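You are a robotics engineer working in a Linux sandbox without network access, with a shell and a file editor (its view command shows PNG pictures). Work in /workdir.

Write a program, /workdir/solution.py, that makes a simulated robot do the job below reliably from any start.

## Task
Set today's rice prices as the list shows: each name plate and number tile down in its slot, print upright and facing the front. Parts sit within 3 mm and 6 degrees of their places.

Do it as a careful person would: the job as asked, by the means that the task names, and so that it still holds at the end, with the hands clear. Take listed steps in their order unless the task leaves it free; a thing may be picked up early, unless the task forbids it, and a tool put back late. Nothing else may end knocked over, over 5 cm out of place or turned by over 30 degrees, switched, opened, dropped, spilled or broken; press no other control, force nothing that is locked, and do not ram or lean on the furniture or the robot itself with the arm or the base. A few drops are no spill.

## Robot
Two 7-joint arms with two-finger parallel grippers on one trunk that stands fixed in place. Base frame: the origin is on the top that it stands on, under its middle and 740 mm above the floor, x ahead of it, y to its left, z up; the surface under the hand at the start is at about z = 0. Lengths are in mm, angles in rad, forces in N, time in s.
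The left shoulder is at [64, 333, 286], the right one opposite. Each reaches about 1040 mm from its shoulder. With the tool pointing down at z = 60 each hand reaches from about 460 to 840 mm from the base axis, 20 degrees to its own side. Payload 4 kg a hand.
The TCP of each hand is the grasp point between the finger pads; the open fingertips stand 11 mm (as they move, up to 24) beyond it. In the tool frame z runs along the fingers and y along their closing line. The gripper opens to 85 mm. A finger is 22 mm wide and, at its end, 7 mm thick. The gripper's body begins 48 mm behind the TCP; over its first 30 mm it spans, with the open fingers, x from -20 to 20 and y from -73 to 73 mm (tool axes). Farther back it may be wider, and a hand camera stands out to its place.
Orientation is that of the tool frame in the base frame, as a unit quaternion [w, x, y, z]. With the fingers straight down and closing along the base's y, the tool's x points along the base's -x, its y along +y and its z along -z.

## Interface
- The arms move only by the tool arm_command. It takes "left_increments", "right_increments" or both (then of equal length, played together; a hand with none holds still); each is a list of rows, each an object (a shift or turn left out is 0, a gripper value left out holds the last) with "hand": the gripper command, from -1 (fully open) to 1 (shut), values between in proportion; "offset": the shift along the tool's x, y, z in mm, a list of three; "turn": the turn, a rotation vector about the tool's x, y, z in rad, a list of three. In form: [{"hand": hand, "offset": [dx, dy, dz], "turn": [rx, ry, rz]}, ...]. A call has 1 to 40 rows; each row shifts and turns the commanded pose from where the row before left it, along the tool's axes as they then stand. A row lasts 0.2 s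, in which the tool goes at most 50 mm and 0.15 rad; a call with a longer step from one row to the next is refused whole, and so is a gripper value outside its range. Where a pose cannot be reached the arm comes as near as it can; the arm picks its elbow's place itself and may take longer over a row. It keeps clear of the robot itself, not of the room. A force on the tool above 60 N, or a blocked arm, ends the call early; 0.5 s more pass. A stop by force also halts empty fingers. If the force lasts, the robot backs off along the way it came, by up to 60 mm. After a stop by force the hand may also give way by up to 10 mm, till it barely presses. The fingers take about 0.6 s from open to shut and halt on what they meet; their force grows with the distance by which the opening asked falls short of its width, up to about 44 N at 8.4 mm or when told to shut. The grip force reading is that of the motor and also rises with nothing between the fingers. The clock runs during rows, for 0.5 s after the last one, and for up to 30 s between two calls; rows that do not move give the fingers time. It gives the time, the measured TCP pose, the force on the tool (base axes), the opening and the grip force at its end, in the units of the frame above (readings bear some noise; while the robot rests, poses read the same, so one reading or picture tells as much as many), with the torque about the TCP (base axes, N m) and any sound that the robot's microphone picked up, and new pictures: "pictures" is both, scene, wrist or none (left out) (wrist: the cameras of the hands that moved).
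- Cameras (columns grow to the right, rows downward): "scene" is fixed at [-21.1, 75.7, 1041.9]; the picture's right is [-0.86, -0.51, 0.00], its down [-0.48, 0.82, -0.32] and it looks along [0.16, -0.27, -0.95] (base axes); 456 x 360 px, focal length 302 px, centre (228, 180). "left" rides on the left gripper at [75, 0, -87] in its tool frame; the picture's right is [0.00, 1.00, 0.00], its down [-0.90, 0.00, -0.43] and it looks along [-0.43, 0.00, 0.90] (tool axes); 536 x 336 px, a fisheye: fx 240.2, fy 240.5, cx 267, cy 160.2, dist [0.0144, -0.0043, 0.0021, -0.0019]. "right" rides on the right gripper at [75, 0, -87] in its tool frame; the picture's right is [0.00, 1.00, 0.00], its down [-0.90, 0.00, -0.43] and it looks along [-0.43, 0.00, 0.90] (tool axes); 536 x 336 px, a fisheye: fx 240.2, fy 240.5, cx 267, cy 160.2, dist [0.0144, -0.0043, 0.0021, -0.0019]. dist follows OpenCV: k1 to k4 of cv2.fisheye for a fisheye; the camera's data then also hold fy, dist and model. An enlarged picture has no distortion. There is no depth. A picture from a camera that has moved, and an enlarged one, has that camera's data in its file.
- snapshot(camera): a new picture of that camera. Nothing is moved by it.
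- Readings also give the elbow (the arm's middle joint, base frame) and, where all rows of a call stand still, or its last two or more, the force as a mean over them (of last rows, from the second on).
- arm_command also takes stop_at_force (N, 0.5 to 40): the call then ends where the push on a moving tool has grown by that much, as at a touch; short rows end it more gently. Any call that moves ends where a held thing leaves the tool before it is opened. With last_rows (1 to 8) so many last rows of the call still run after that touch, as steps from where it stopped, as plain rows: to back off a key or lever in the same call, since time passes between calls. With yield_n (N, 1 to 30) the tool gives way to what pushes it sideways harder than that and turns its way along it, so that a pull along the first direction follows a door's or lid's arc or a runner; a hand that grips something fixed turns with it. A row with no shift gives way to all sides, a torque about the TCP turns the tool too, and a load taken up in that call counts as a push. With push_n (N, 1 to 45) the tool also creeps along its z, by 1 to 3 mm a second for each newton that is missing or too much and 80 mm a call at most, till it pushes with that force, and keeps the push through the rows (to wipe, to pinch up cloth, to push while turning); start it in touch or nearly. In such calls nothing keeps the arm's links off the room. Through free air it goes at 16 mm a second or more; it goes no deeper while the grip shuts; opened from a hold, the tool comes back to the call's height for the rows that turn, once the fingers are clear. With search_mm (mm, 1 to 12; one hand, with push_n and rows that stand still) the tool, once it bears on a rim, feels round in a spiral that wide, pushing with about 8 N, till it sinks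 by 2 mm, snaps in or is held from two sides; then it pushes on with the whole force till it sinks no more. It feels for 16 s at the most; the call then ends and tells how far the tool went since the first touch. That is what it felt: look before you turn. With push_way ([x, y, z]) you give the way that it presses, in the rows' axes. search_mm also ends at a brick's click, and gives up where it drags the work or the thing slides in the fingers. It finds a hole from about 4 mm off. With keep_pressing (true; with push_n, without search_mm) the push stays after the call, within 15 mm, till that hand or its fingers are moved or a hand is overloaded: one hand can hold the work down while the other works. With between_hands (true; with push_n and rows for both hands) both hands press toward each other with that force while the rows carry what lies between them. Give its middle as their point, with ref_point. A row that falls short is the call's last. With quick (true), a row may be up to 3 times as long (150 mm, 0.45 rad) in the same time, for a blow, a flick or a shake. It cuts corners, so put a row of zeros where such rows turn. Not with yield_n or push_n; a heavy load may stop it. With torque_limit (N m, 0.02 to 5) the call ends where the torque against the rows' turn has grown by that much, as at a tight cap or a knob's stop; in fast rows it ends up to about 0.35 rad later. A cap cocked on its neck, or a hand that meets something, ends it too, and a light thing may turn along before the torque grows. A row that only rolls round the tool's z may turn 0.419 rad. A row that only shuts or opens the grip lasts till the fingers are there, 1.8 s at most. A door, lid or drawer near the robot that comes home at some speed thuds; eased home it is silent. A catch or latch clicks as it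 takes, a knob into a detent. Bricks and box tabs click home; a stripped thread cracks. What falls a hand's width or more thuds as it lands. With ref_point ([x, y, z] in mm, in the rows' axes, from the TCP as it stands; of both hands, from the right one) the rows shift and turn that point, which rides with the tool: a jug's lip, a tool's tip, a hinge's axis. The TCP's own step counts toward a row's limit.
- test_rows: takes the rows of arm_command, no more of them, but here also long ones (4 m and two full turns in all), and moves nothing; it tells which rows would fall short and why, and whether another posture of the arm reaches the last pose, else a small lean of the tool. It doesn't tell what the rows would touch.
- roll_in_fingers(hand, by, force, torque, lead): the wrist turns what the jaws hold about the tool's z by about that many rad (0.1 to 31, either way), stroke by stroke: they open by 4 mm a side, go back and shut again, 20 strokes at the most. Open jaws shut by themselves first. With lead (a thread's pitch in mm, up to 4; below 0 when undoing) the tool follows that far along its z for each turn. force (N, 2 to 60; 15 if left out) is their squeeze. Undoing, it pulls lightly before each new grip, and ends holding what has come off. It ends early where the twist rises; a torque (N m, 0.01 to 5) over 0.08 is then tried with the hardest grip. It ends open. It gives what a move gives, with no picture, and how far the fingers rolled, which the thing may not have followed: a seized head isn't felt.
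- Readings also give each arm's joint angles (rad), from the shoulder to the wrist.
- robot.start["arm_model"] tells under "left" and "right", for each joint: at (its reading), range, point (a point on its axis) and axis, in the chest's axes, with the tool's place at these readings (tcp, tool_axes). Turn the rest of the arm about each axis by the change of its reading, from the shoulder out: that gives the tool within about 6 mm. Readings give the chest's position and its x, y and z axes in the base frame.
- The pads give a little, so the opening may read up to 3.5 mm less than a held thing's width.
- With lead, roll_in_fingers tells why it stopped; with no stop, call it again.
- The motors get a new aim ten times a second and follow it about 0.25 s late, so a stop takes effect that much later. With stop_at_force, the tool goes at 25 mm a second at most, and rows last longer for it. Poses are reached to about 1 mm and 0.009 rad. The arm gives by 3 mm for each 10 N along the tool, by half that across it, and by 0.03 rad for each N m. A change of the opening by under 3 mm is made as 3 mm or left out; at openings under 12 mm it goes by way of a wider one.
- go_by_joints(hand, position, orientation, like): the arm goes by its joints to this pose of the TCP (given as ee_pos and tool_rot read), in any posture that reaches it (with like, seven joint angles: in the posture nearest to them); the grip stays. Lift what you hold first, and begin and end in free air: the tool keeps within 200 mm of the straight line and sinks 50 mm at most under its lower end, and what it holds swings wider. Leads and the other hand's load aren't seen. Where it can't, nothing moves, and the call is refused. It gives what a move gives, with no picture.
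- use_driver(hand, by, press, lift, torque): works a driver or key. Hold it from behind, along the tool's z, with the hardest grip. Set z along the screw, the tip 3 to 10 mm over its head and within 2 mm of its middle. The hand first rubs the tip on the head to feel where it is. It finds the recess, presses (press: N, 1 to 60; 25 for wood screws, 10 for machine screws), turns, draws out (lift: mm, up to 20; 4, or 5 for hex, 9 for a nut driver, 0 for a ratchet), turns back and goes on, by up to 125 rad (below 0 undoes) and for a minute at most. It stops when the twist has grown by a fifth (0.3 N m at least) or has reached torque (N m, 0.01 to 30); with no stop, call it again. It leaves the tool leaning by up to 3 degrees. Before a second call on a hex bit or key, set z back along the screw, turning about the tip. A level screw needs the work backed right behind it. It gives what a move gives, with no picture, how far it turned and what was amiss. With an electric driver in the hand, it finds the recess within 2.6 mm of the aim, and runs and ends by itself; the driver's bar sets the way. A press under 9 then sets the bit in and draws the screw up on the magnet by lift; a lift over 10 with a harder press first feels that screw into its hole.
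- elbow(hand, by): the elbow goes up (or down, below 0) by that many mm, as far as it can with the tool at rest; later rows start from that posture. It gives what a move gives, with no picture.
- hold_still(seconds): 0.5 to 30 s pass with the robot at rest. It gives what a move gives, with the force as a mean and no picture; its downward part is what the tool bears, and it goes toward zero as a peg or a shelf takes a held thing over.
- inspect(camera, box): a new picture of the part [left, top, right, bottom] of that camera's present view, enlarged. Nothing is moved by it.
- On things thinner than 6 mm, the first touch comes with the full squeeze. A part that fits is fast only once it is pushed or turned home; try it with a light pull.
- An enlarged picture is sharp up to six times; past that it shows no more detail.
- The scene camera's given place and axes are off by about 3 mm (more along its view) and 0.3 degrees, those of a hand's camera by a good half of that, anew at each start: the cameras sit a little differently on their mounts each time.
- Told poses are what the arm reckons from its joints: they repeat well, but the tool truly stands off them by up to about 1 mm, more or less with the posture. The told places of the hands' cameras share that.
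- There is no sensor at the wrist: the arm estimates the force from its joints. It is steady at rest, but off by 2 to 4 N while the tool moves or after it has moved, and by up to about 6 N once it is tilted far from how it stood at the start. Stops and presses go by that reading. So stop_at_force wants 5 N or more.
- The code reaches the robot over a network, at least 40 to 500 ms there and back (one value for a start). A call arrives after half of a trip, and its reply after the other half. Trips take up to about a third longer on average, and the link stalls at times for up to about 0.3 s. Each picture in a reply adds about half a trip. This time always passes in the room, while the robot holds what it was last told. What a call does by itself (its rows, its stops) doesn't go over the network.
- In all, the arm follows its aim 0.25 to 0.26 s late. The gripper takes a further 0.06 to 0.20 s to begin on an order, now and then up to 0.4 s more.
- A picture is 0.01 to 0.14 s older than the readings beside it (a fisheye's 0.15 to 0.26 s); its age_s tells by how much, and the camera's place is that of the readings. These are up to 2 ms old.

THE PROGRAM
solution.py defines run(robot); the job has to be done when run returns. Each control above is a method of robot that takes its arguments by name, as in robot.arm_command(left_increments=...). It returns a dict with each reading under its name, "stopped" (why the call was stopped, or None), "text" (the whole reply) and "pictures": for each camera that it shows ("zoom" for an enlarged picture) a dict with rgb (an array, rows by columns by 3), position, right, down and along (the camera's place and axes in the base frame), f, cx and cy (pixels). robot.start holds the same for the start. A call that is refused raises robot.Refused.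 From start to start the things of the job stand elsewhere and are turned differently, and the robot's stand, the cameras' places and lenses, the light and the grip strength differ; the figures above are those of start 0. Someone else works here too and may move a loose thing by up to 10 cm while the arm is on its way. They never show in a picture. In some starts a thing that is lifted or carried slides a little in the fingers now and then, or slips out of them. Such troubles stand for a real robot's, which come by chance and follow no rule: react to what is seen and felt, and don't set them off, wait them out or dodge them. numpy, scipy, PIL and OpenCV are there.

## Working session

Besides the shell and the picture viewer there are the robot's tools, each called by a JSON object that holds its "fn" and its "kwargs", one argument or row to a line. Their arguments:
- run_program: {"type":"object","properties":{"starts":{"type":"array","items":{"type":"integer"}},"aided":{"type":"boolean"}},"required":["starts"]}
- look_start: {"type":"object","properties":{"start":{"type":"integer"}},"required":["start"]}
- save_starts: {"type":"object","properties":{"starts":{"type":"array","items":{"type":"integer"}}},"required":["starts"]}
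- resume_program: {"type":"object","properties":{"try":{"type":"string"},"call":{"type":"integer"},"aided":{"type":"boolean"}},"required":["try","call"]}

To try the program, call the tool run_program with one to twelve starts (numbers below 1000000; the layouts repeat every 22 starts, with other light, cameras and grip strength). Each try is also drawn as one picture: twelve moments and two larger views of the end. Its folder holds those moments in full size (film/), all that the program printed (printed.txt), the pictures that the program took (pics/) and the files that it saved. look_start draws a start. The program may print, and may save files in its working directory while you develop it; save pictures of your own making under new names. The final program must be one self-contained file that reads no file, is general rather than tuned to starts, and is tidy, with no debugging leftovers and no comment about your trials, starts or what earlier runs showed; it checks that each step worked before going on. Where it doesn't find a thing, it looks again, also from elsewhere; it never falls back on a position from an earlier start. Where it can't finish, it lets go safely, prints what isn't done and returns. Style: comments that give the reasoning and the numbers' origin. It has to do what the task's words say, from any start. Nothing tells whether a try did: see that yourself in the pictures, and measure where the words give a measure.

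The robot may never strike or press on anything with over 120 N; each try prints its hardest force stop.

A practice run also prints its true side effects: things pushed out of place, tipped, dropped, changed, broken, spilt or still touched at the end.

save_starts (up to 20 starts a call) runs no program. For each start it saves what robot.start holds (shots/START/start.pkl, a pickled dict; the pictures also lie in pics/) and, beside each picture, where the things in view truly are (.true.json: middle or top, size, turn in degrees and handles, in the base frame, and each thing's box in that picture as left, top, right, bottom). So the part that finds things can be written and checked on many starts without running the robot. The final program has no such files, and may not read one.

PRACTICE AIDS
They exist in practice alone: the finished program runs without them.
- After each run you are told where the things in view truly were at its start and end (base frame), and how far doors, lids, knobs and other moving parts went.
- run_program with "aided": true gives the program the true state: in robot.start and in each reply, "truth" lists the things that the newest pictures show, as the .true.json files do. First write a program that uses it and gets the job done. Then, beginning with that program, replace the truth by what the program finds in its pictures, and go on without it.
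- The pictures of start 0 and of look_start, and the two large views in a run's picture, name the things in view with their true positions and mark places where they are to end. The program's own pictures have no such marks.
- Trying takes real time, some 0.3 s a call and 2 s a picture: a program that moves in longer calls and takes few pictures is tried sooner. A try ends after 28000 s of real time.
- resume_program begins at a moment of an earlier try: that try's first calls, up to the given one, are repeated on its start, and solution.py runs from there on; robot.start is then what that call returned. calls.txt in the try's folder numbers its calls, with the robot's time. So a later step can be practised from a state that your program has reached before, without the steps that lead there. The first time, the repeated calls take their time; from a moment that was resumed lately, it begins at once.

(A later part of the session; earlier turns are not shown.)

```bash
cd /workdir && cat src/c_pic.py src/d_fit.py
```

```text
# ---------------------------------------------------------------------------- pictures
WOOD = np.array([4.9, 0.25, 0.45], np.float32)    # the table top's usual tone


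def tones(rgb):
    """Brightness, redness and yellowness as logarithms, so that shade and colour cast only shift
    them. The 12 keeps the grain of dark pixels out."""
    red, green, blue = np.moveaxis(np.log(np.asarray(rgb, np.float32) + 12), -1, 0)
    return np.stack([(red + green + blue) / 3, red - green, green - blue], -1)


def colour_cast(rgb):
    """What a camera adds to all tones. The table top, which fills most of a view, is the grey card."""
    off = tones(rgb[::2, ::2]).reshape(-1, 3) - WOOD
    wood = off[np.all(np.abs(off) < (0.7, 0.22, 0.32), axis=1)]
    return np.median(wood, axis=0) if len(wood) > 400 else np.zeros(3, np.float32)


def crossing(box, eye, rays):
    """How far from the eye each ray enters the box; infinite where it misses."""
    middle, half = box
    origin, rays = (eye - middle[:3, 3]) @ middle[:3, :3], rays @ middle[:3, :3] + 1e-12
    one, other = (-half - origin) / rays, (half - origin) / rays
    enter, leave = np.minimum(one, other).max(-1), np.maximum(one, other).min(-1)
    return np.where((enter < leave) & (leave > 0), enter, np.inf)


class Picture:
    """A picture with its camera. mount corrects the told camera pose, in the camera's own axes.
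    boxes and balls cover the robot, which hides what is behind it."""

    def __init__(self, data, mount=np.eye(4), cast=0.0, boxes=(), balls=()):
        self.data, self.cast, self.boxes, self.balls = data, cast, list(boxes), balls
        self.rgb = np.asarray(data["rgb"], np.float32)
        self.told = pose_of_axes(data["position"], data["right"], data["down"], data["along"])
        self.told[:3, :3] = Rotation.from_matrix(self.told[:3, :3]).as_matrix()
        self.camera = self.told @ mount
        self.eye = self.camera[:3, 3]
        self.focal = np.array([data["f"], data.get("fy", data["f"])])
        self.centre = np.array([data["cx"], data["cy"]])
        self.size = np.array(self.rgb.shape[1::-1])
        self.fisheye = data.get("model") == "fisheye"

    def tones(self):
        return tones(cv2.GaussianBlur(self.rgb, (0, 0), 0.7)) - self.cast

    def bend(self, angle):
        return 1 + sum(k * angle ** (2 * i + 2) for i, k in enumerate(self.data["dist"]))

    def project(self, points, camera=None):
        seen = apply(inverse(self.camera if camera is None else camera), points)
        if self.fisheye:
            radius = np.maximum(np.linalg.norm(seen[..., :2], axis=-1, keepdims=True), 1e-9)
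            angle = np.minimum(np.arctan2(radius, seen[..., 2:]), 1.5)
            return seen[..., :2] / radius * angle * self.bend(angle) * self.focal + self.centre
        return seen[..., :2] / np.maximum(seen[..., 2:], 1e-3) * self.focal + self.centre

    def rays(self, pixels):
        """Unit directions in the base frame."""
        flat = (np.asarray(pixels, float) - self.centre) / self.focal
        along = np.ones(flat.shape[:-1] + (1,))
        if self.fisheye:
            radius = np.maximum(np.linalg.norm(flat, axis=-1, keepdims=True), 1e-9)
            angle = radius / self.bend(radius / self.bend(radius))
            flat, along = flat / radius * np.sin(angle), np.cos(angle)
        return unit(np.concatenate([flat, along], -1)) @ self.camera[:3, :3].T

    def shows(self, pixels):
        inside = ((pixels >= 1) & (pixels <= self.size - 2)).all(-1)
        if self.fisheye:    # the lens's image circle ends about 1.1 rad off its axis
            inside &= np.linalg.norm((pixels - self.centre) / self.focal, axis=-1) < 1.08
        return inside

    def read(self, pixels, layer=None):
        """The colours (or the values of a layer of the picture's size) at these pixels."""
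        layer = self.rgb if layer is None else layer
        flat = np.clip(pixels, -10, 10000).astype(np.float32).reshape(-1, 2)
        rows = np.resize(flat, (len(flat) // 1000 + 1, 1000, 2))    # remap takes no very long row
        values = cv2.remap(layer, rows, None, cv2.INTER_LINEAR)
        return values.reshape(-1, *layer.shape[2:])[:len(flat)].reshape(pixels.shape[:-1] + layer.shape[2:])

    def tone_at(self, points):
        return tones(self.read(self.project(points))) - self.cast

    def depth(self, rays, boxes, balls=()):
        """How far each ray goes till it meets one of the boxes or balls."""
        depth = np.full(len(rays), np.inf)

        def grazing(middle, radius):
            toward = middle - self.eye
            along = rays @ toward
            return np.flatnonzero((toward @ toward - along ** 2 < radius ** 2) & (along > -radius)), along

        for box in boxes:
            near, _ = grazing(box[0][:3, 3], np.linalg.norm(box[1]))
            depth[near] = np.minimum(depth[near], crossing(box, self.eye, rays[near]))
        for ball in balls:
            near, along = grazing(ball[:3], ball[3])
            depth[near] = np.minimum(depth[near], along[near])
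        return depth

    def sees(self, points, boxes=()):
        """Which points lie in the picture with nothing between them and the camera. Boxes are taken
        0.1 smaller, so that their own surface counts as seen."""
        depth = self.depth(unit(points - self.eye), grown(boxes, -0.1) + self.boxes, self.balls)
        return self.shows(self.project(points)) & (depth > np.linalg.norm(points - self.eye, axis=-1) - 0.1)

    def render(self, groups=()):
        """For each pixel the distance to what it should show, and what that is: 0 for the table,
        1 and up for these groups of boxes, -1 for the robot or nothing."""
        pixels = grid(np.arange(self.size[1]), np.arange(self.size[0]))[:, ::-1]
        rays = self.rays(pixels)
        depths = [self.depth(rays, self.boxes, self.balls), self.eye[2] / np.maximum(-rays[:, 2], 0.05)]
        depths = np.array(depths + [self.depth(rays, boxes) for boxes in groups], np.float32)
        labels = np.where(self.shows(pixels), depths.argmin(0) - 1, -1)
        return depths.min(0).reshape(self.size[::-1]), labels.reshape(self.size[::-1])


# ---------------------------------------------------------------------------- fitting models to edges
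class Edges:
    """Points on a model's edges, with each edge's direction, in the model's own frame. With bright,
    the edges run anticlockwise (seen from above) round something redder than its surroundings."""

    def __init__(self, lines, spacing, bright=False):
        points, ways = [], []
        for one, other in lines:
            count = max(3, int(np.linalg.norm(other - one) / spacing))
            points.append(one + np.outer((np.arange(count) + 0.75) / (count + 0.5), other - one))
            ways.append(np.tile(unit(other - one), (count, 1)))
        self.points, self.ways, self.bright = np.concatenate(points), np.concatenate(ways), bright


def ring(corners):
    return list(zip(corners, np.roll(corners, -1, axis=0)))


def top_corners(box):
    return apply(box[0], box[1] * np.array([(-1, -1, 1), (1, -1, 1), (1, 1, 1), (-1, 1, 1)]))


def box_lines(box):
    top = top_corners(box)
    bottom = top - 2 * box[1][2] * box[0][:3, 2]
    return ring(top) + list(zip(top, bottom)) + ring(bottom)


class Sighting:
    """How strong an edge the picture has across each visible point of a model near a pose."""

    def __init__(self, picture, edges, frame, boxes, reach):
        self.picture = picture
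        points, ways = apply(frame, edges.points), edges.ways @ frame[:3, :3].T
        self.pixels = picture.project(points)
        run = picture.project(points + ways) - self.pixels
        self.scale = picture.focal[0] / np.linalg.norm(points - picture.eye, axis=1)    # px per mm
        keep = picture.sees(points, boxes) & (np.linalg.norm(run, axis=1) > 0.25 * self.scale)
        self.points, self.pixels, self.scale, run = edges.points[keep], self.pixels[keep], self.scale[keep], run[keep]
        # Each direction gets the same say, or long edges would drown the short ones that cross them.
        axis = np.abs(edges.ways[keep]).argmax(1)
        self.share = 1 / np.maximum(np.bincount(axis, minlength=3), 0.04 * len(keep) + 2)[axis]
        along = unit(run)
        self.across = np.c_[-along[:, 1], along[:, 0]]
        self.typical = np.median(self.scale) if keep.any() else 1.0
        self.pitch = max(0.5, reach * self.typical / 40)
        count = int((reach * self.typical + 3) / self.pitch)
        self.offsets = np.arange(-count, count + 1) * self.pitch
        lines = self.pixels[:, None] + self.offsets[:, None] * self.across[:, None]
        colours = np.mean([picture.read(lines + aside * along[:, None]) for aside in (-2, -1, 0, 1, 2)], axis=0)
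        slope = gaussian_filter1d(colours, max(1.0, 0.9 / self.pitch), axis=1, order=1)
        rise = np.maximum(-slope[..., 0], 0) if edges.bright else np.linalg.norm(slope, axis=-1) * 0.7
        # The step in grey levels that this slope stands for; wood grain makes up to about 15.
        self.step = rise * 2.5 * max(1.0, 1.2 / self.pitch) * picture.shows(lines)
        self.strength = self.step ** 2 / (self.step ** 2 + (60 if edges.bright else 22) ** 2)

    def shift(self, frame, camera=None):
        """How many px across its edge each point lies from where it was looked for."""
        return ((self.picture.project(apply(frame, self.points), camera) - self.pixels) * self.across).sum(1)

    def support(self, shifts, blur=0.0):
        """The points' edge strengths at these shifts, summed by their shares; blur is in mm."""
        strength = self.strength
        if blur:
            strength = gaussian_filter1d(strength, max(0.3, blur * self.typical / self.pitch), axis=1)
        index = np.rint((shifts - self.offsets[0]) / self.pitch).astype(int)
        return strength[np.arange(len(strength)), np.clip(index, 0, len(self.offsets) - 1)] @ self.share

    def lock(self, frame, within):
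        """Tie each point to the strongest edge near where the pose puts it."""
        away = (self.offsets - self.shift(frame)[:, None]) / np.maximum(within * self.scale, 1.5)[:, None]
        step, rows = self.step, np.arange(len(self.step))
        peaks = np.zeros(step.shape, bool)
        peaks[:, 1:-1] = (step[:, 1:-1] > step[:, :-2]) & (step[:, 1:-1] >= step[:, 2:])
        merit = peaks * self.strength * np.exp(-away ** 2 / 2)
        best = np.clip(merit.argmax(1), 1, step.shape[1] - 2)
        before, at, after = step[rows, best - 1], step[rows, best], step[rows, best + 1]
        part = np.clip((before - after) / np.minimum(2 * (before - 2 * at + after), -1e-6), -0.5, 0.5)
        self.found = self.offsets[best] + part * self.pitch
        self.weight = self.strength[rows, best] * (merit[rows, best] > 0.1)

    def misfit(self, frame, camera=None, firm=False):
        """Residuals in units of the edges' noise (1 px); unless firm, strays are flattened."""
        error = self.shift(frame, camera) - self.found
        return self.weight * (error if firm else np.sign(error) * np.sqrt(np.log1p(error ** 2)))


class Model:
    """A rigid thing: its boxes, which hide its own far edges, its edges, and its half size."""

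    def __init__(self, boxes, edges, lever):
        self.boxes, self.edges, self.lever = boxes, edges, lever

    def sight(self, pictures, frame, reach, others):
        return [Sighting(picture, self.edges, frame, placed(frame, self.boxes) + list(others), reach)
                for picture in pictures]

    def align(self, pictures, frame, spans, others=()):
        """Try all poses within spans (shifts along and turns about the model's own axes) and
        return the one whose edges the pictures show best. The other boxes hide edges."""
        sizes = np.array(spans) * np.repeat((1, self.lever), 3)
        fine = max(sizes.max() / 9, 0.5)
        tries = grid(*[np.linspace(-span, span, 2 * int(np.ceil(size / fine)) + 1) for span, size in zip(spans, sizes)])
        total = -1e-6 * np.abs(tries).sum(1)    # where nothing is seen, the pose stays
        for seen in self.sight(pictures, frame, np.linalg.norm(sizes), others):
            small = np.diag((0.5, 0.5, 0.5, 0.005, 0.005, 0.005))
            slopes = np.array([seen.shift(nudged(frame, change)) / change.max() for change in small])
            total += np.concatenate([seen.support(some @ slopes, fine / 2)
                                     for some in np.array_split(tries, len(tries) // 2000 + 1)])
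        return nudged(frame, tries[total.argmax()])

    def polish(self, pictures, frame, freedom, others=()):
        """Least squares on the nearest edges; freedom is how far each of the six directions may
        be expected to move. Returns the pose and the edges' mean strength, from 0 to 1."""
        freedom, change = np.array(freedom, float), np.zeros(6)
        for within in (1.2, 0.6):
            now = nudged(frame, change * freedom)
            sightings = self.sight(pictures, now, 3.0, others)
            for seen in sightings:
                seen.lock(now, within)
            change = least_squares(lambda c: np.concatenate(
                [seen.misfit(nudged(frame, c * freedom)) for seen in sightings] + [c]), change, max_nfev=25).x
        frame = nudged(frame, change * freedom)
        support = sum(seen.support(seen.shift(frame)) for seen in sightings)
        return frame, support / max(sum(seen.share.sum() for seen in sightings), 1.5)


def piece_model(kind):
    """A piece's edges are rounded, which makes it look 0.2 smaller all round."""
    box, = grown([piece_box(np.eye(4), kind)], -0.2)
    return Model([box], Edges(box_lines(box), 4), np.linalg.norm(box[1]))


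# ---------------------------------------------------------------------------- finding board, holders and list
def layers(picture):
    """For each pixel how much it looks like each kind of surface, from its tone against the table's."""
    light, red, yellow = np.moveaxis(picture.tones() - WOOD, -1, 0)
    foreign = ramp(np.hypot(red - 0.04, 0.8 * yellow), 0.14, 0.26)
    green = ramp(red, -0.30, -0.42) * ramp(yellow, -0.65, -0.5)
    return {"green": green, "wood": 1 - foreign, "foreign": foreign,
            "brown": (1 - foreign) * ramp(red * 3 - light, 0.1, 0.45),
            "paper": ramp(light, -0.1, 0.15) * ramp(yellow, -0.1, -0.2) * ramp(red, -0.45, -0.35)}


def border(length, depth):
    return Edges(ring(top_corners(block(pose(), (length, depth, 0)))), 24).points


class Thing(Model):
    """A model that stands on the table, with marks (layer, weight, points) that say what its
    surfaces and surroundings look like."""

    def __init__(self, boxes, edges, lever, marks):
        super().__init__(boxes, edges, lever)
        self.marks = marks

    def guesses(self, pictures, middle, extent, yaw_span, others):
        """The best six poses for the marks, on a 4 mm and 3 degree grid about the pose middle."""
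        cell, pad = 4.0, 70    # the pad is wider than any thing's half
        shape = (2 * np.array(extent) / cell).astype(int) + 1
        corner = middle[:2, 3] - extent
        table = np.stack(np.meshgrid(*[corner[i] + (np.arange(shape[i] + 2 * pad) - pad) * cell for i in (0, 1)],
                                     indexing="ij"), -1)
        maps = {}
        for picture in pictures:
            look, clear = layers(picture), (picture.render()[1] >= 0).astype(np.float32)
            for z in {z for _, _, points in self.marks for z in points[:, 2]}:
                pixels = picture.project(np.dstack([table, np.full(table.shape[:2], z)]))
                shown = picture.read(pixels, clear)
                for layer in {layer for layer, _, points in self.marks if z in points[:, 2]}:
                    maps[layer, z] = maps.get((layer, z), 0) + (picture.read(pixels, look[layer]) - 0.5) * shown
        yaws = yaw_of(middle) + np.radians(np.arange(-yaw_span, yaw_span + 1, 3))
        scores = np.zeros((len(yaws), *shape), np.float32)
        for score, yaw in zip(scores, yaws):
            for layer, weight, points in self.marks:
                cells = np.rint(apply(flat_pose(0, 0, yaw), points)[:, :2] / cell).astype(int) + pad
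                for (i, j), z in zip(cells, points[:, 2]):
                    score += maps[layer, z][i:i + shape[0], j:j + shape[1]] * np.float32(weight / len(points))
        # No thing's middle can be within 40 of another thing.
        scores[:, outside(np.dstack([table, np.full(table.shape[:2], 10)])[pad:-pad, pad:-pad], others) < 40] = -np.inf
        found = []
        for _ in range(6):
            k, i, j = np.unravel_index(scores.argmax(), scores.shape)
            found.append(flat_pose(*(corner + cell * np.array([i, j])), yaws[k]))
            scores[max(k - 2, 0):k + 3, max(i - 3, 0):i + 4, max(j - 3, 0):j + 4] = -np.inf
        return found

    def likeness(self, pictures, frame, others):
        """How well the visible marks agree with the pictures: 1 for all, 0 for no better than chance."""
        total = 0.0
        looks = [layers(picture) for picture in pictures]
        for layer, weight, points in self.marks:
            points = apply(frame, points)
            hiding = list(others) + ([] if layer == "foreign" else placed(frame, self.boxes))
            values = np.concatenate([picture.read(picture.project(points), look[layer])[picture.sees(points, hiding)]
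                                     for picture, look in zip(pictures, looks)])
            total += weight * (2 * values - 1).sum() / max(len(values), len(points) / 4)
        return total / sum(abs(weight) for _, weight, _ in self.marks)

    def settle(self, pictures, frame, span, others=()):
        """The pose on the table, within span of the given one, at which the edges fit; and how well."""
        frame = flat_pose(*frame[:2, 3], yaw_of(frame))
        while span > 2:
            frame = self.align(pictures, frame, (span, span, 0, 0, 0, span / self.lever), others)
            span /= 3
        return self.polish(pictures, frame, (2, 2, 0.3, 0, 0, 0.02), others)

    def find(self, pictures, middle, extent, yaw_span, others):
        """The best pose in this part of the table, and a mark from 0 to 1 for how sure it is."""
        results = []
        for guess in self.guesses(pictures, middle, extent, yaw_span, others):
            frame, support = self.settle(pictures, guess, 10, others)
            results.append((frame, np.sqrt(support * max(self.likeness(pictures, frame, others), 0))))
        return max(results, key=lambda result: result[1])


def board_thing(filled):
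    """The green board with its white rims, and pieces in the slots whose numbers are in filled."""
    treads = np.concatenate([grid(np.linspace(-112, 112, 15), (y - 15, y + 14), [z]) for y, z in TREADS])
    rims = Edges([line for box in RIM_BOXES for line in ring(top_corners(box))], 8, bright=True)
    marks = [("green", 2, treads), ("green", -1, border(BOARD_WIDTH + 50, 4 * STEP_RUN + 50))]
    return Thing(BODIES["board"] + [piece_box(SLOTS[i][1], SLOTS[i][0]) for i in filled], rims, 130, marks)


def holder_thing(kind, filled):
    """A brown holder with pieces in the seats whose numbers are in filled."""
    length, depth, top = BASES[kind]
    pieces = [box for i in filled for box in placed(SEATS[kind][i], piece_model(kind).boxes)]
    lines = [line for box in BODIES[kind][:1] + pieces for line in box_lines(box)]
    lines += [line for i, box in enumerate(SEAT_BOXES[kind]) if i not in filled for line in ring(top_corners(box))]
    rows = np.array(SEAT_ROWS[kind][1])
    lanes = np.r_[(rows[1:] + rows[:-1]) / 2, 8 - depth / 2, depth / 2 - 8]
    around = border(length + 24, depth + 24)
    marks = [("brown", 1, grid(np.linspace(8 - length / 2, length / 2 - 8, 14), lanes, [top])),
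             ("brown", -0.7, around), ("wood", 0.5, around)]
    if filled:
        body = grid(np.arange(8 - SIZE[kind][0] / 2, SIZE[kind][0] / 2, 12), [0], (8, 24))
        marks.append(("foreign", min(1.0, 0.2 * len(filled)), np.concatenate([apply(box[0], body) for box in pieces])))
    return Thing(BODIES[kind] + pieces, Edges(lines, 8), 120, marks)


def list_thing():
    """White paper between the coloured cells, and a green bar under each row."""
    outlines = [(-210, 210, 0, 300)] + CELLS + [(-138, 201, bottom - 7.5, bottom) for _, _, bottom, _ in CELLS[::3]]
    lines = [line for a, b, c, d in outlines for line in ring(on_sheet([(a, c), (b, c), (b, d), (a, d)]))]
    heights = 41 + 65 * np.arange(4)
    marks = [("paper", 2, on_sheet(grid((-205, -140, -133, 54, 126, 195, 203), heights))),
             ("paper", -1, on_sheet(grid((71, 77, 108, 114, 139, 145, 176, 182), heights))),
             ("green", 0.7, on_sheet(grid(np.linspace(-130, 195, 10), heights - 30)))]
    return Thing(LIST_BOXES[:1], Edges(lines, 16), 220, marks)
```

```bash
cd /workdir && cat src/e_loose.py src/f_body.py src/g_grips.py
```

```text
# ---------------------------------------------------------------------------- telling and finding pieces
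def shades(tone):
    """The tones that a paint takes on in full light, with and without gloss, and down to deep shade,
    where much of the light comes off the wood and is warm."""
    light, red, yellow = tone
    green = light - (red - yellow) / 3
    linear = (np.maximum(np.exp([green + red, green, green - yellow]) - 12, 1) / 255) ** 2.2    # sRGB's gamma
    lit = grid(np.r_[np.geomspace(0.06, 1.6, 24), np.geomspace(0.4, 1.3, 12)], (0, 0, 0.006, 0.015, 0.04))
    warm = grid(np.geomspace(0.06, 0.5, 12), np.linspace(0.1, 0.5, 5))
    colours = np.r_[lit[:, :1] * (linear + lit[:, 1:]), warm[:, :1] * linear * np.exp(warm[:, 1:] * (1, 0, -1.3))]
    return tones(255 * np.minimum(colours, 1) ** (1 / 2.2))


def tone_gap(one, other):
    """Brightness depends much on the light, so it counts little."""
    return np.linalg.norm((one - other) * (0.2, 1, 1), axis=-1)


def top_tone(picture, kind, frame):
    """The tone of a piece's top, which is blank and lit like the list; None if it is hidden."""
    half = SIZE[kind][0] / 2 - 3
    points = apply(frame, grid(np.linspace(-half, half, 16), (-1.5, 0, 1.5), [HEIGHT / 2]))
    points = points[picture.sees(points)]
    return np.median(picture.tone_at(points), axis=0) if len(points) > 10 else None


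TONE_LOW, TONE_STEP, TONE_BINS = np.array([2.2, -1.7, -1.5]), np.array([0.15, 0.05, 0.05]), (26, 70, 72)


def tone_bins(tone):
    return tuple(np.moveaxis(np.clip((tone - TONE_LOW) / TONE_STEP, 0, np.array(TONE_BINS) - 1).astype(int), -1, 0))


def tone_density(samples, blur):
    """How often each tone occurs: a histogram, blurred by so many bins."""
    counts = np.bincount(np.ravel_multi_index(tone_bins(samples), TONE_BINS), minlength=np.prod(TONE_BINS))
    return gaussian_filter(counts.reshape(TONE_BINS).astype(np.float32) / max(len(samples), 1), blur)


def skin(kind, spacing):
    """Points on a piece's surface; their normals, as long as the area that each stands for; and
    which of them may bear print, whichever way up the piece is."""
    size = SIZE[kind]
    ticks = [((np.arange(count) + 0.5) / count - 0.5) * side for count, side in zip(np.ceil(size / spacing), size)]
    points, normals = [], []
    for axis, sign in itertools.product(range(3), (-1, 1)):
        face = grid(*[[sign * size[i] / 2] if i == axis else ticks[i] for i in range(3)])
        points.append(face)
        normals.append(np.tile(np.eye(3)[axis] * sign * size.prod() / size[axis] / len(face), (len(face), 1)))
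    points = np.concatenate(points)
    inked = (np.abs(points[:, 0]) < PRINT_WIDTH[kind] / 2) & (np.abs(points[:, 2]) < HEIGHT / 2 - 4)
    return points, np.concatenate(normals), inked


class Clue:
    """For each pixel of a picture the odds, from -1 to 1, that it shows a wanted piece rather than
    what should be there. usual holds the tone densities of the table and of each group of boxes."""

    def __init__(self, picture, groups, usual, wanted):
        self.picture = picture
        self.depth, labels = picture.render(groups)
        bins = tone_bins(picture.tones())
        # The small terms make a tone that fits neither count against the piece.
        odds = np.log((wanted[bins] + 3e-6) / (np.array(usual)[(np.maximum(labels, 0),) + bins] + 1e-5))
        least = 0.7 * ramp(wanted[bins], 1e-5, 1e-4) - 1    # and one that fits both counts little
        self.odds = (np.clip(odds / 1.5, least, 1) * (labels >= 0)).astype(np.float32)

    def at(self, points, odds=None):
        """The odds at these points, and which of them nothing known hides (with 4 mm of doubt)."""
        pixels = self.picture.project(points)
        seen = np.linalg.norm(points - self.picture.eye, axis=-1) < self.picture.read(pixels, self.depth) + 4
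        return self.picture.read(pixels, self.odds if odds is None else odds) * seen, seen


def agreement(clues, places):
    """How strongly the clues agree that the piece is at each place."""
    total, views = np.zeros(len(places)), np.zeros(len(places))
    for clue in clues:
        blur = 4 * clue.picture.focal[0] / np.linalg.norm(places.mean(0) - clue.picture.eye)    # 4 mm, in px
        odds, seen = clue.at(places, cv2.GaussianBlur(np.maximum(clue.odds, -0.3), (0, 0), blur))
        total, views = total + odds, views + seen
    return total / np.sqrt(np.maximum(views, 2))


def peaks(places, scores, count):
    """The best few places, about a piece's size apart."""
    found = []
    while len(found) < count and scores.max() > 0.1:
        found.append(places[scores.argmax()])
        scores = scores * (np.linalg.norm(places - found[-1], axis=1) > 45)
    return found


def cover(clues, kind, middles, turns, spacing):
    """For pieces in these poses: the odds summed over their visible area, and that area."""
    points, normals, inked = skin(kind, spacing)
    places, facing = points @ turns.transpose(0, 2, 1) + middles[:, None], normals @ turns.transpose(0, 2, 1)
    total = visible = 0
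    for clue in clues:
        odds, seen = clue.at(places)
        area = np.maximum((unit(clue.picture.eye - places) * facing).sum(-1), 0) * seen
        total = total + (area * np.where(inked, np.maximum(odds, 0), odds)).sum(1)    # print is no fault
        visible = visible + area.sum(1)
    return total, visible


def lying(clues, kind, near):
    """Four poses near a place in which a piece covers the clues' odds best. Of 3000 random poses
    the best are kept and shaken, by ever less."""
    chance, children = np.random.default_rng(0), 60
    middles = near + chance.normal(size=(3000, 3)) * SIZE[kind].sum() / 12
    middles[:, 2] = np.abs(middles[:, 2])
    turns = Rotation.from_quat(chance.normal(size=(3000, 4)))
    best = np.argsort(-cover(clues, kind, middles, turns.as_matrix(), 12)[0])[:16]
    for step in np.geomspace(8, 0.7, 16):
        parents = np.repeat(best, children)
        shake = chance.normal(size=(len(parents), 2, 3)) * chance.random((len(parents), 2, 1)) * step
        shake[::children] = 0
        middles, turns = middles[parents] + shake[:, 0], Rotation.from_rotvec(shake[:, 1] / 20) * turns[parents]
        scores = cover(clues, kind, middles, turns.as_matrix(), 9 if step > 2 else 5)[0].reshape(-1, children)
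        best = (np.arange(len(scores)) * children + scores.argmax(1))[np.argsort(-scores.max(1))]
        best = best[:max(4, len(best) - 1)]
    return [pose(middles[i], turns[i].as_rotvec()) for i in best]


def against_flips(picture, kind, frame, others):
    """For each of the FLIPS, how many 1 mm rows of the face in view speak against it. The print
    reaches from 8 below the front's middle to 20 above it, and all else is blank."""
    toward = unit(apply(inverse(frame), picture.eye))[1]
    against = np.zeros(4)
    if abs(toward) < 0.25:
        return against
    half = SIZE[kind][0] / 2 - 4
    for z in np.r_[-19:-12, -5:6, 13:20]:
        points = apply(frame, grid(np.arange(-half, half + 1), [np.sign(toward) * THICK / 2], [z]))
        if picture.sees(points, others).all():
            # Print is lighter or darker than both ends of its row; a shadow's edge is not.
            light = gaussian_filter1d(picture.tone_at(points)[:, 0], 0.7)
            inked = max(light.max() - light[[0, -1]].max(), light[[0, -1]].min() - light.min()) > 0.25
            for number, flip in enumerate(FLIPS):
                against[number] += inked != (toward * flip[1, 1] < 0 and z * flip[2, 2] > -8)
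    return against


# ---------------------------------------------------------------------------- the robot's controls
def other_hand(hand):
    return HANDS[1 - HANDS.index(hand)]


class Body:
    """The robot's moves and cameras, and its newest readings."""

    def __init__(self, robot):
        self.robot, self.reading = robot, dict(robot.start)
        self.arms = {hand: Arm(hand, robot.start) for hand in HANDS}
        pictures = robot.start["pictures"]
        self.cast = {camera: colour_cast(data["rgb"]) for camera, data in pictures.items()}
        self.mount = {camera: np.eye(4) for camera in pictures}
        self.lens = {hand: Picture(pictures[hand]) for hand in HANDS}
        self.eye = {hand: inverse(self.tool(hand)) @ self.lens[hand].told for hand in HANDS}

    def call(self, control, **arguments):
        try:
            reply = getattr(self.robot, control)(**arguments)
        except self.robot.Refused as refusal:
            raise Trouble(f"{control} was refused: {refusal}") from refusal
        self.reading.update(reply)
        return reply

    def tool(self, hand):
        turn = Rotation.from_quat(np.roll(self.reading[f"{hand}_tool_rot"], -1))
        return pose(self.reading[f"{hand}_ee_pos"], turn.as_rotvec())

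    def joints(self, hand):
        return np.array(self.reading[f"{hand}_joint angles"], float)

    def opening(self, hand):
        return min(self.reading[f"{hand}_gripper_width"], WIDE)

    def arm_balls(self, hand, joints, tool_balls):
        middles, radii = self.arms[hand].balls(joints[None], tool_balls)
        return np.r_[np.c_[middles[0], radii], self.arms[hand].column]

    def rows(self, hand, rows, **options):
        return self.call("arm_command", **{f"{hand}_increments": rows}, **options)["stopped"]

    def glide(self, hand, *targets, speed=100.0, rest=0, **options):
        """Go straight from pose to pose, then stand for rest rows. Returns why it stopped, or None."""
        rows, now = [], self.tool(hand)
        for target in targets:
            shift, turn = target[:3, 3] - now[:3, 3], turn_of(inverse(now) @ target)
            count = int(max(np.linalg.norm(shift) / (0.2 * speed), np.linalg.norm(turn) / 0.1)) + 1
            for k in range(count):
                axes = (now @ pose(turn=turn * k / count))[:3, :3]
                rows.append({"offset": (shift @ axes / count).tolist(), "turn": (turn / count).tolist()})
            now = target
        rows += [{}] * rest
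        for first in range(0, len(rows), 40):
            stopped = self.rows(hand, rows[first:first + 40], **options)
            if stopped:
                return stopped
        return None

    def reach(self, hand, *targets, within=4.0):
        """Glide through free air, and make good what the arm misses the last pose by."""
        for _ in range(3):
            stopped = self.glide(hand, *targets, rest=1)
            if stopped:
                raise Trouble(f"the {hand} hand was {stopped}")
            targets = targets[-1:]
            distance, angle = gap(self.tool(hand), targets[0])
            if distance + 50 * angle < within:    # a piece's foot is about 50 from the TCP
                return
        if distance + 50 * angle > within + 1.5:
            raise Trouble(f"the {hand} hand stays {distance:.1f} mm and {angle:.3f} rad off its aim")

    def feel(self, hand, target):
        """Go slowly to the target or till a touch; returns how far short the tool is. 10 N is twice
        the force reading's drift and half of what it takes to slide a piece in the fingers."""
        self.glide(hand, target, speed=20, stop_at_force=10)
        return gap(self.tool(hand), target)[0]

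    def set_opening(self, hand, width):
        if abs(self.opening(hand) - width) > 3:
            self.rows(hand, [{"hand": 1 - 2 * width / WIDE}, {}])

    def swing(self, hand, joints):
        """One move by the joints; returns why it stopped, or None. The control wants the tool near the
        straight line (200 aside, 50 below), so a move that bulges by half of that is made in halves."""
        arm, begin = self.arms[hand], self.joints(hand)
        track = arm.chain(np.linspace(begin, joints, 13))[1][:, :3, 3]
        bulge = np.linalg.norm(track - np.linspace(track[0], track[-1], 13), axis=1).max()
        if bulge > 100 or track[:, 2].min() < track[[0, -1], 2].min() - 25:
            return self.swing(hand, (begin + joints) / 2) or self.swing(hand, joints)
        target = arm.tool_at(joints)
        quaternion = np.roll(Rotation.from_matrix(target[:3, :3]).as_quat(), 1)
        return self.call("go_by_joints", hand=hand, position=target[:3, 3].tolist(),
                         orientation=quaternion.tolist(), like=joints.tolist())["stopped"]

    def picture(self, camera, data):
        """The picture with the robot's shape, less the camera's own housing. The balls fit loosely
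        in places, so they are taken 8 larger."""
        boxes = [box for hand in HANDS for box in placed(self.tool(hand), hand_boxes(self.opening(hand)))
                 if outside(np.array(data["position"]), [box]) > 10]
        balls = np.concatenate([MAST_BALLS] + [self.arm_balls(hand, self.joints(hand), WRIST_BALLS) for hand in HANDS])
        return Picture(data, self.mount[camera], self.cast[camera], boxes, balls + (0, 0, 0, 8))

    def snapshot(self, camera):
        return self.picture(camera, self.call("snapshot", camera=camera)["pictures"][camera])

    def zoom(self, hand, points):
        """An enlarged picture of these points. It is a flat projection, which stretches badly
        beyond about 45 degrees (190 px) from the lens's axis, so the box stays within that."""
        lens = self.lens[hand]
        low, high = np.maximum(lens.centre - 190, 0), np.minimum(lens.centre + 190, lens.size)
        pixels = np.clip(lens.project(points, self.tool(hand) @ self.eye[hand] @ self.mount[hand]), low, high)
        middle = (pixels.min(0) + pixels.max(0)) / 2
        half = np.maximum(pixels.max(0) - middle + 4, 45)    # 45 makes it six times as large
        box = np.r_[np.maximum(middle - half, 0), np.minimum(middle + half, lens.size)].astype(int).tolist()
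        return self.picture(hand, self.call("inspect", camera=hand, box=box)["pictures"]["zoom"])


# ---------------------------------------------------------------------------- grips
# A grip is the tool's pose in the piece's frame.
PAD = 37.0    # the pads' length; they are 22 wide


def pinched(kind, grip):
    """The piece's size between the fingers."""
    return SIZE[kind][np.abs(grip[:3, 1]).argmax()]


def gape(kind, grip):
    """The opening with which to come and go: 7 to spare on each side, and clear of the next row."""
    return pinched(kind, grip) + 14


@functools.cache
def hand_shell(opening):
    """Points on the hand, close enough together that no piece fits between them."""
    return shell(hand_boxes(opening), THICK - 0.5)


def hand_gap(tool, opening, boxes, backs):
    """The least distance of the hand from the boxes, with the hand drawn back by each of backs."""
    points = apply(tool, np.concatenate([hand_shell(opening) - back * UP for back in backs]))
    near = [box for box in boxes if outside(points[::40], [box]).min() < 40]    # a rough sieve, for speed
    return outside(points, near).min()


@functools.cache
def grips(kind):
    """All ways to pinch a piece, as (cost, grip), the firmest first."""
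    size, axes, found = SIZE[kind], np.eye(3), []

    def add(cost, point, closing, way, beyond):
        """The fingers point along way and end so far beyond the point."""
        grip = pose_of_axes(point + (beyond - fingertip(size @ closing)) * way, np.cross(closing, way), closing, way)
        if hand_gap(grip, gape(kind, grip), [piece_box(np.eye(4), kind)], [0]) > 3:
            found.extend((cost, flip @ grip) for flip in FLIPS)

    # By the faces, from the top or from an end. With the pads' middle 14 under the top, the fingertips
    # stay 11 above the socket. A shallow grip serves where there is no room for that.
    for edge, along in ((2, 0), (0, 2)):
        spare = size[along] / 2 - 14
        for offset, depth, tilt in itertools.product((0, -spare, spare), (14, -2), np.radians(np.arange(-60, 61, 10))):
            way = np.sin(tilt) * axes[along] - np.cos(tilt) * axes[edge]
            cost = 0.3 * (edge == 0) + abs(offset) / 20 + 2.5 * (depth < 0) + tilt ** 2
            if depth > 0 or abs(tilt) < 0.6:
                add(cost, (size[edge] / 2 - depth) * axes[edge] + offset * axes[along], axes[1], way, PAD / 2)
    # By the edges, from a face or, leaning more, from an end. On a piece that lies flat the fingertips'
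    # lower corner stops 1 above the table.
    for across, along in [(2, 0)] + ([(0, 2)] if size[0] < WIDE else []):
        spare = size[along] / 2 - 14
        for offset, tilt in itertools.product((0, -spare, spare), np.radians(np.arange(-90, 91, 15))):
            way = np.sin(tilt) * axes[along] + np.cos(tilt) * axes[1]
            add(3 + abs(offset) / 40, offset * axes[along], axes[across], way, 12)
            if abs(tilt) < 0.8:
                beyond = (THICK / 2 - 1 - 11 * abs(np.sin(tilt))) / np.cos(tilt)
                add(3.5 + abs(offset) / 40 + 3 * abs(tilt), offset * axes[along], axes[across], way, beyond)
    return sorted(found, key=lambda option: option[0])


def hands_gap(kind, one, other):
    """How near two hands come while each, open, comes to or leaves the piece that the other holds."""
    return min(hand_gap(moving, gape(kind, moving), placed(holding, hand_boxes(pinched(kind, holding))), (0, 20, 50))
               for moving, holding in ((one, other), (other, one)))
```

```bash
cd /workdir && cat src/h_world.py src/i_plan.py
```

```text
# ---------------------------------------------------------------------------- what stands where
class Piece:
    """A plate or tile. It is in a socket, or in a hand, or else at frame: exactly, or if lost, roughly."""

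    def __init__(self, kind, socket):
        self.kind, self.home, self.socket = kind, socket, socket
        self.hand = self.grip = self.frame = None
        self.lost = self.shaky = False               # shaky: the grip has to be measured
        self.against = np.array([0.0, 99, 99, 99])   # the evidence against each of the FLIPS
        self.tone = self.density = None
        self.failed = []                             # tool poses in which it could not be taken

    def __str__(self):
        return f"{self.kind} from seat {self.home[1] + 1}"

    def rest(self, frame, socket=None, lost=False):
        self.frame, self.socket, self.lost = frame, socket, lost
        self.hand, self.grip, self.shaky = None, None, False

    def likely_flips(self):
        """Those that no more than three rows of print speak against, beyond the best."""
        return [flip for flip, against in zip(FLIPS, self.against) if against <= self.against.min() + 3]

    def learn(self, against):
        """Add evidence on the print, and turn the piece's frame to the best of the FLIPS."""
        best = (self.against + against).argmin()
        self.against = (self.against + against)[np.arange(4) ^ best]    # the half turns combine like bits
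        if self.hand:
            self.grip = FLIPS[best] @ self.grip
        else:
            self.frame = self.frame @ FLIPS[best]


class World(Body):
    """The places of all things, and how the arms get about among them."""

    def __init__(self, robot):
        super().__init__(robot)
        self.frames = {}
        self.pieces = [Piece(kind, socket) for socket, (kind, _) in SOCKETS.items() if socket[0] != "board"]
        self.parked, self.blocked = set(), {hand: [] for hand in HANDS}

    def call(self, control, **arguments):
        """Every reply is checked for a piece that has left the fingers, which then close in on nothing."""
        reply = super().call(control, **arguments)
        for piece in self.pieces:
            if piece.hand and "left the tool" in (reply["stopped"] or ""):
                super().call("hold_still", seconds=1.0)
                piece.shaky = True
            if piece.hand and not self.holds(piece.hand, piece.kind, piece.grip):
                piece.rest(self.where(piece), lost=True)
                raise Trouble("it slipped out of the fingers")
            if piece.hand and "left the tool" in (reply["stopped"] or ""):
                raise Trouble("it slid in the fingers")
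        return reply

    def holds(self, hand, kind, grip):
        return -4 < self.opening(hand) - pinched(kind, grip) < 4    # the pads give by up to 3.5

    def seat(self, socket):
        return self.frames[socket[0]] @ SOCKETS[socket][1]

    def where(self, piece):
        if piece.hand:
            return self.tool(piece.hand) @ inverse(piece.grip)
        return self.seat(piece.socket) if piece.socket else piece.frame

    def thing(self, owner):
        filled = [piece.socket[1] for piece in self.pieces if piece.socket and piece.socket[0] == owner]
        if owner in BASES:
            return holder_thing(owner, filled)
        return board_thing(filled) if owner == "board" else list_thing()

    def others(self, but):
        """The pieces whose places are known, but for this one or those that this owner has."""
        return [piece for piece in self.pieces if piece is not but and not piece.lost
                and (not piece.socket or piece.socket[0] in self.frames.keys() - {but})]

    def boxes(self, but=None):
        bodies = [box for owner, frame in self.frames.items() if owner != but for box in placed(frame, BODIES[owner])]
        return bodies + [piece_box(self.where(piece), piece.kind) for piece in self.others(but)]

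    def held(self, hand):
        return next((piece for piece in self.pieces if piece.hand == hand), None)

    def load(self, hand):
        """Balls in the tool frame that cover the fingers and what they hold."""
        balls, piece = finger_balls(self.opening(hand)), self.held(hand)
        if not piece:
            return balls
        half = SIZE[piece.kind] / 2 - 10
        middles = grid(np.linspace(-half[0], half[0], int(half[0] / 10) + 1), [0], (-half[2], half[2]))
        return np.r_[balls, np.c_[apply(inverse(piece.grip), middles), np.full(len(middles), 14)]]

    def bounds(self):
        """The corners of the space to work in. Walls may stand beyond the table, so the arms stay
        near where they began and near the things, and go no farther ahead than the list."""
        ys = [self.arms[hand].shoulder[1] + side * 170 for hand in HANDS for side in (1, -1)]
        ys += [self.robot.start[f"{hand}_ee_pos"][1] + side * 120 for hand in HANDS for side in (1, -1)]
        ys += [self.frames[kind][1, 3] + side * 340 for kind in BASES if kind in self.frames for side in (1, -1)]
        ys += [piece.frame[1, 3] + side * 110 for piece in self.pieces if piece.frame is not None for side in (1, -1)]
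        return np.array([(-300, min(ys)), (self.frames["list"][0, 3] + 100 if "list" in self.frames else 700, max(ys))])

    def room(self, hand, other_joints=None, close=False):
        """The room that this arm has, with the other arm where it is or in the given posture. close
        leaves out the other hand, which the caller checks by its exact shape."""
        other = other_hand(hand)
        balls = self.arm_balls(other, self.joints(other) if other_joints is None else other_joints,
                               WRIST_BALLS if close else np.r_[HAND_BALLS, self.load(other)])
        boxes = self.boxes(but=self.held(hand) or self.held(other))
        if "list" not in self.frames:    # the list, 345 high, may then be anywhere ahead
            boxes.append(block(pose((700, 0, 0)), (960, 3000, 345)))
        return Room(self.arms[hand], boxes, np.r_[balls, MAST_BALLS], self.bounds(), self.blocked[hand])

    def travel(self, hand, joints):
        """Go to a posture by a free way. An arm that meets something notes the place and goes back."""
        self.parked.discard(hand)
        for before, node in itertools.pairwise(self.room(hand).way(self.joints(hand), joints, self.load(hand))):
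            stopped = self.swing(hand, node)
            if stopped:
                self.blocked[hand].append(self.joints(hand))
                self.swing(hand, before)
                raise Trouble(f"the {hand} arm was {stopped}")
        self.call("hold_still", seconds=0.5)    # a picture may be 0.26 s older than its readings

    def best_posture(self, hand, choices, room):
        """Of the choices (cost, tool pose), the posture that is free, easy and near, as (cost, posture)."""
        arm, best = self.arms[hand], (np.inf, None)
        for cost, tool in sorted(choices, key=lambda choice: choice[0]):
            joints = arm.postures(tool) if cost < best[0] else []
            if len(joints):
                free = room.clearance(joints, self.load(hand))
                costs = cost + arm.strain(joints) + 0.3 * np.abs(joints - self.joints(hand)).max(1)
                costs += np.where(free > 25, 30 / np.maximum(free, 25), np.inf)
                if costs.min() < best[0]:
                    best = (costs.min(), joints[costs.argmin()])
        return best

    def park_posture(self, hand):
        """High up and out to the arm's own side, where the other arm never has to go."""
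        if hand in self.parked:
            return self.joints(hand)
        at = self.arms[hand].shoulder + (250, 280 if hand == "left" else -280, 130)
        at[1] = np.clip(at[1], *(self.bounds()[:, 1] + (130, -130)))
        choices = [(back / 40, pose(at - (back, 0, 0), (0, 0, roll)) @ pose(turn=(0, np.pi, 0)))
                   for back in (0, 80) for roll in np.arange(8) * np.pi / 4]
        room = Room(self.arms[hand], self.boxes(but=self.held(hand)), MAST_BALLS, self.bounds(), self.blocked[hand])
        joints = self.best_posture(hand, choices, room)[1]
        return self.joints(hand) if joints is None else joints

    def park(self, hand):
        if hand not in self.parked:
            self.travel(hand, self.park_posture(hand))
            self.parked.add(hand)

    def go(self, hand, joints):
        """Travel with the other arm parked. If this arm is in that one's way, it makes room first."""
        try:
            self.park(other_hand(hand))
        except NoWay:
            self.park(hand)
            self.park(other_hand(hand))
        self.travel(hand, joints)

    def planning_room(self, hand):
        return self.room(hand, self.park_posture(other_hand(hand)))

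    def camera_poses(self, hand, target, way, distance, rolls):
        """Tool poses from which the camera looks at the target along way; rolls are the bearings of the
        picture's right, in degrees. The fingers fill its lower part, so the aim is 12 degrees higher."""
        rights = [direction(roll, 0) for roll in rolls]
        rights = [unit(right - (right @ way) * way) for right in rights if abs(right @ way) < 0.9]
        return [pose_of_axes(target - distance * way, right, np.cross(way, right), way)
                @ pose(turn=(-np.radians(12), 0, 0)) @ inverse(self.eye[hand]) for right in rights]

    def views(self, target, distance, ways, hands=HANDS, rolls=range(0, 360, 45), apart=20):
        """Bring a camera to look at the target, again and again, and yield its hand each time. ways are
        (cost, direction); each view is so many degrees apart from those before it."""
        while True:
            options = []
            for hand in hands:
                choices = [(cost, tool) for cost, way in ways
                           for tool in self.camera_poses(hand, target, way, distance, rolls)]
                cost, joints = self.best_posture(hand, choices, self.planning_room(hand))
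                options.append((cost + (hand in self.parked), hand, joints))
            _, hand, joints = min(options, key=lambda option: option[0])
            if joints is None:
                return
            used = unit(target - (self.arms[hand].tool_at(joints) @ self.eye[hand])[:3, 3])
            ways = [(cost, way) for cost, way in ways if way @ used < np.cos(np.radians(apart))]
            try:
                self.go(hand, joints)
            except NoWay:
                continue
            yield hand


# ---------------------------------------------------------------------------- planning
LIFT = 80.0    # a piece lifted by this has its foot 24 above its neighbours' tops


def waiting(tool):
    """The tool drawn back along its fingers, by LIFT upward if it points down. The camera's axis
    crosses the tool's 70 ahead of the TCP, so from here it sees the place well."""
    return backed(tool, LIFT / max(-tool[2, 2], 0.6))


class Choice:
    """A way to do a step: with this hand and grip, at this socket if any, from this waiting posture."""

    def __init__(self, cost=np.inf, hand=None, grip=None, posture=None, socket=None):
        self.cost, self.hand, self.grip, self.posture, self.socket = cost, hand, grip, posture, socket

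    def __bool__(self):
        return self.hand is not None


class Planner:
    """The ways to bring one piece to one socket, with all else standing as it does now."""

    def __init__(self, world, piece, goal):
        self.world, self.piece, self.kind, self.goal = world, piece, piece.kind, goal
        self.boxes = world.boxes(but=piece)
        self.rooms = {hand: world.planning_room(hand) for hand in HANDS}
        self.known = {}

    def access(self, hand, frame, grip):
        """The waiting postures from which the hand can work on the piece in this pose, and their costs."""
        key = (hand, (frame @ grip).tobytes())
            self.known[key] = self.find_access(hand, frame @ grip, pinched(self.kind, grip), gape(self.kind, grip))

    def find_access(self, hand, tool, shut, wide):
        arm, room, nothing = self.world.arms[hand], self.rooms[hand], (np.zeros((0, 7)), np.zeros(0))
        # The hand comes from above, since unknown things may stand beside it.
        if tool[2, 2] > -0.4 or apply(tool, hand_shell(shut))[:, 2].min() < 0.5:
            return nothing
        down = arm.postures(tool)
        if not len(down):
            return nothing
        costs, free, good = arm.strain(down), room.clearance(down), np.ones(len(down), bool)
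        for target in (raised(tool, LIFT), waiting(tool)):
            joints, there = arm.follow(down, target)
            good &= there & (arm.margin(joints) > 0.03) & (np.abs(joints - down).max(1) < 0.9)
            costs, free = np.maximum(costs, arm.strain(joints)), np.minimum(free, room.clearance(joints))
        good &= free > 4
        if not good.any():
            return nothing
        spare = hand_gap(tool, wide, self.boxes, (0, 12, 35, 70))
        if spare < 0.3 or min(hand_gap(raised(tool, up), shut, self.boxes, [0]) for up in (0, 25, 60)) < 0:
            return nothing
        return joints[good], costs[good] + 12 / free[good] + 3 * ramp(spare, 5, 0) + 4 * (1 + tool[2, 2])

    def at_socket(self, hand, socket, grip):
        return self.access(hand, self.world.seat(socket), grip)

    def is_free(self, socket):
        """Nothing is in the socket or lies across it."""
        way_in = shell([piece_box(raised(self.world.seat(socket), SOCKET + 2), self.kind)], THICK - 0.5)
        return outside(way_in, self.boxes).min() > 0

    def setting_grips(self):
        """The grips with which the piece can stand upright under the hand."""
        return [(cost, grip) for cost, grip in grips(self.kind) if grip[2, 2] < -0.4 and grip[2, 3] > 0]

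    def direct(self, frame, socket):
        """The cheapest way to take the piece from this pose and set it into the socket."""
        best = Choice()
        for (cost, grip), hand in itertools.product(self.setting_grips(), HANDS):
            cost += 0.6 * (hand in self.world.parked) + self.failures(frame @ grip)
            if cost + 0.8 > best.cost:    # no posture costs less than 0.4
                continue
            puts, put_costs = self.at_socket(hand, socket, grip)
            takes, take_costs = self.access(hand, frame, grip) if len(puts) else (puts, None)
            if len(takes):
                costs = cost + take_costs + (put_costs + 0.7 * np.abs(takes[:, None] - puts).max(2)).min(1)
                if costs.min() < best.cost:
                    best = Choice(costs.min(), hand, grip, takes[costs.argmin()])
        return best

    def failures(self, tool):
        return sum(4 for failed in self.piece.failed if close_to(failed, tool, 12, 0.3))

    def free_sockets(self):
        """The piece's home first, then the others of its kind from near to far."""
        sockets = [socket for socket, (kind, _) in SOCKETS.items() if kind == self.kind and self.is_free(socket)]
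        return sorted(sockets, key=lambda socket: (socket != self.piece.home) *
                      gap(self.world.seat(socket), self.world.seat(self.goal))[0])

    def relays(self):
        """The free sockets from which a fresh grip can take the piece to the goal, with that step's cost."""
        steps = {socket: self.direct(self.world.seat(socket), self.goal) for socket in self.free_sockets()
                 if socket != self.goal}
        return {socket: steps[socket].cost for socket in sorted(steps, key=lambda s: steps[s].cost) if steps[socket]}

    def outlet(self, hand, grip):
        return self.setting(hand, grip, [self.goal]) or self.setting(hand, grip, self.relays)

    def setting(self, hand, grip, sockets):
        """The way into the first of the sockets that this hand gets to with this grip."""
        for socket in sockets if grip[2, 3] > 0 else ():
            postures, costs = self.at_socket(hand, socket, grip)
            if len(costs):
                costs = costs + 0.7 * np.abs(postures - self.world.joints(hand)).max(1)
                return Choice(costs.min(), hand, grip, postures[costs.argmin()], socket)
        return Choice()

    def receiving(self, giver, grip):
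        """The grips with which the other hand can take the piece from this one, and then set it down."""
        hand = other_hand(giver)
        for sockets in ([self.goal], self.relays):
            for _, other in self.setting_grips():
                if pinched(self.kind, other) == THICK and self.setting(hand, other, sockets) \
                        and hands_gap(self.kind, grip, other) > 4:
                    yield other

    def taking(self):
        """How to pick the piece up: for the goal, for a relay by another socket, or else for the other
        hand to take over, whichever way round the print turns out to be."""
        frame, flips, best = self.world.where(self.piece), self.piece.likely_flips(), Choice()
        if len(flips) == 1:
            best = self.direct(frame, self.goal)
            for socket, rest in self.relays.items() if best.cost > 8 else ():
                first = self.direct(frame, socket)
                first.cost += rest + 2
                best = min(best, first, key=lambda option: option.cost)
            if best.cost < 12:
                return best
        options = []
        for (cost, grip), hand in itertools.product(grips(self.kind), HANDS):
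            postures, costs = self.access(hand, frame, grip)
            if len(costs):
                cost += 8 + costs.min() + self.failures(frame @ grip)
                options.append(Choice(cost, hand, grip, postures[costs.argmin()]))
        for option in sorted(options, key=lambda option: option.cost)[:25]:
            if option.cost < best.cost and all(
                    self.outlet(option.hand, flip @ option.grip)
                    or any(True for _ in self.receiving(option.hand, flip @ option.grip)) for flip in flips):
                return option
        if not best:
            raise NoWay("no grip on it leads to its slot")
        return best

    def meeting(self, tool, back):
        """Postures in which the hand that holds the piece offers it, and the other hand waits so far back
        from this pose in the piece's frame. Each arm comes from its own side."""
        world, giver = self.world, self.piece.hand
        taker, tools = other_hand(giver), {giver: self.piece.grip, other_hand(giver): tool}
        wrists = unit(np.array([backed(tools[hand], 200)[:3, 3] for hand in HANDS]))
        leftward = unit(wrists[0] - wrists[1])
        inward = unit(np.cross(leftward, np.cross(leftward, wrists.sum(0) + 1e-3)))
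        own = pose_of_axes((0, 0, 0), inward, leftward, np.cross(inward, leftward))
        # The lower and the nearer the middle, the better; a piece that slips then has less far to fall.
        places = grid((330, 260, 400), (0, -110, 110), (250, 330, 420), (60, 90, 25, -10), (0, -30, 30))
        prices = np.abs(places - places[0]) @ (1 / 200, 1 / 300, 1 / 200, 1 / 100, 1 / 100)
        best = (np.inf, None, None)
        for price, (*at, dip, bearing) in sorted(zip(prices, places.tolist())):
            if price + 3 > best[0]:    # two postures hardly cost less than 3
                break
            frame = pose(at, (0, 0, np.radians(bearing))) @ pose(turn=(0, np.radians(dip), 0)) @ inverse(own)
            if not len(world.arms[taker].postures(frame @ tool)):
                continue
            cost, offer = world.best_posture(giver, [(price, frame @ tools[giver])], self.rooms[giver])
            if cost > best[0] or offer is None:
                continue
            arm, near = world.arms[taker], world.arms[taker].postures(frame @ tool)
            far, there = arm.follow(near, backed(frame @ tool, back))
            free = np.minimum(world.room(taker, offer, close=True).clearance(near, world.load(taker)),
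                              world.room(taker, offer).clearance(far, world.load(taker)) + 10)
            good = there & (arm.margin(far) > 0.05) & (np.abs(far - near).max(1) < 0.9) & (free > 20)
            costs = np.where(good, cost + np.maximum(arm.strain(near), arm.strain(far)) + 30 / np.maximum(free, 20), np.inf)
            if costs.min() < best[0]:
                best = (costs.min(), offer, far[costs.argmin()])
        return best[1:]
```

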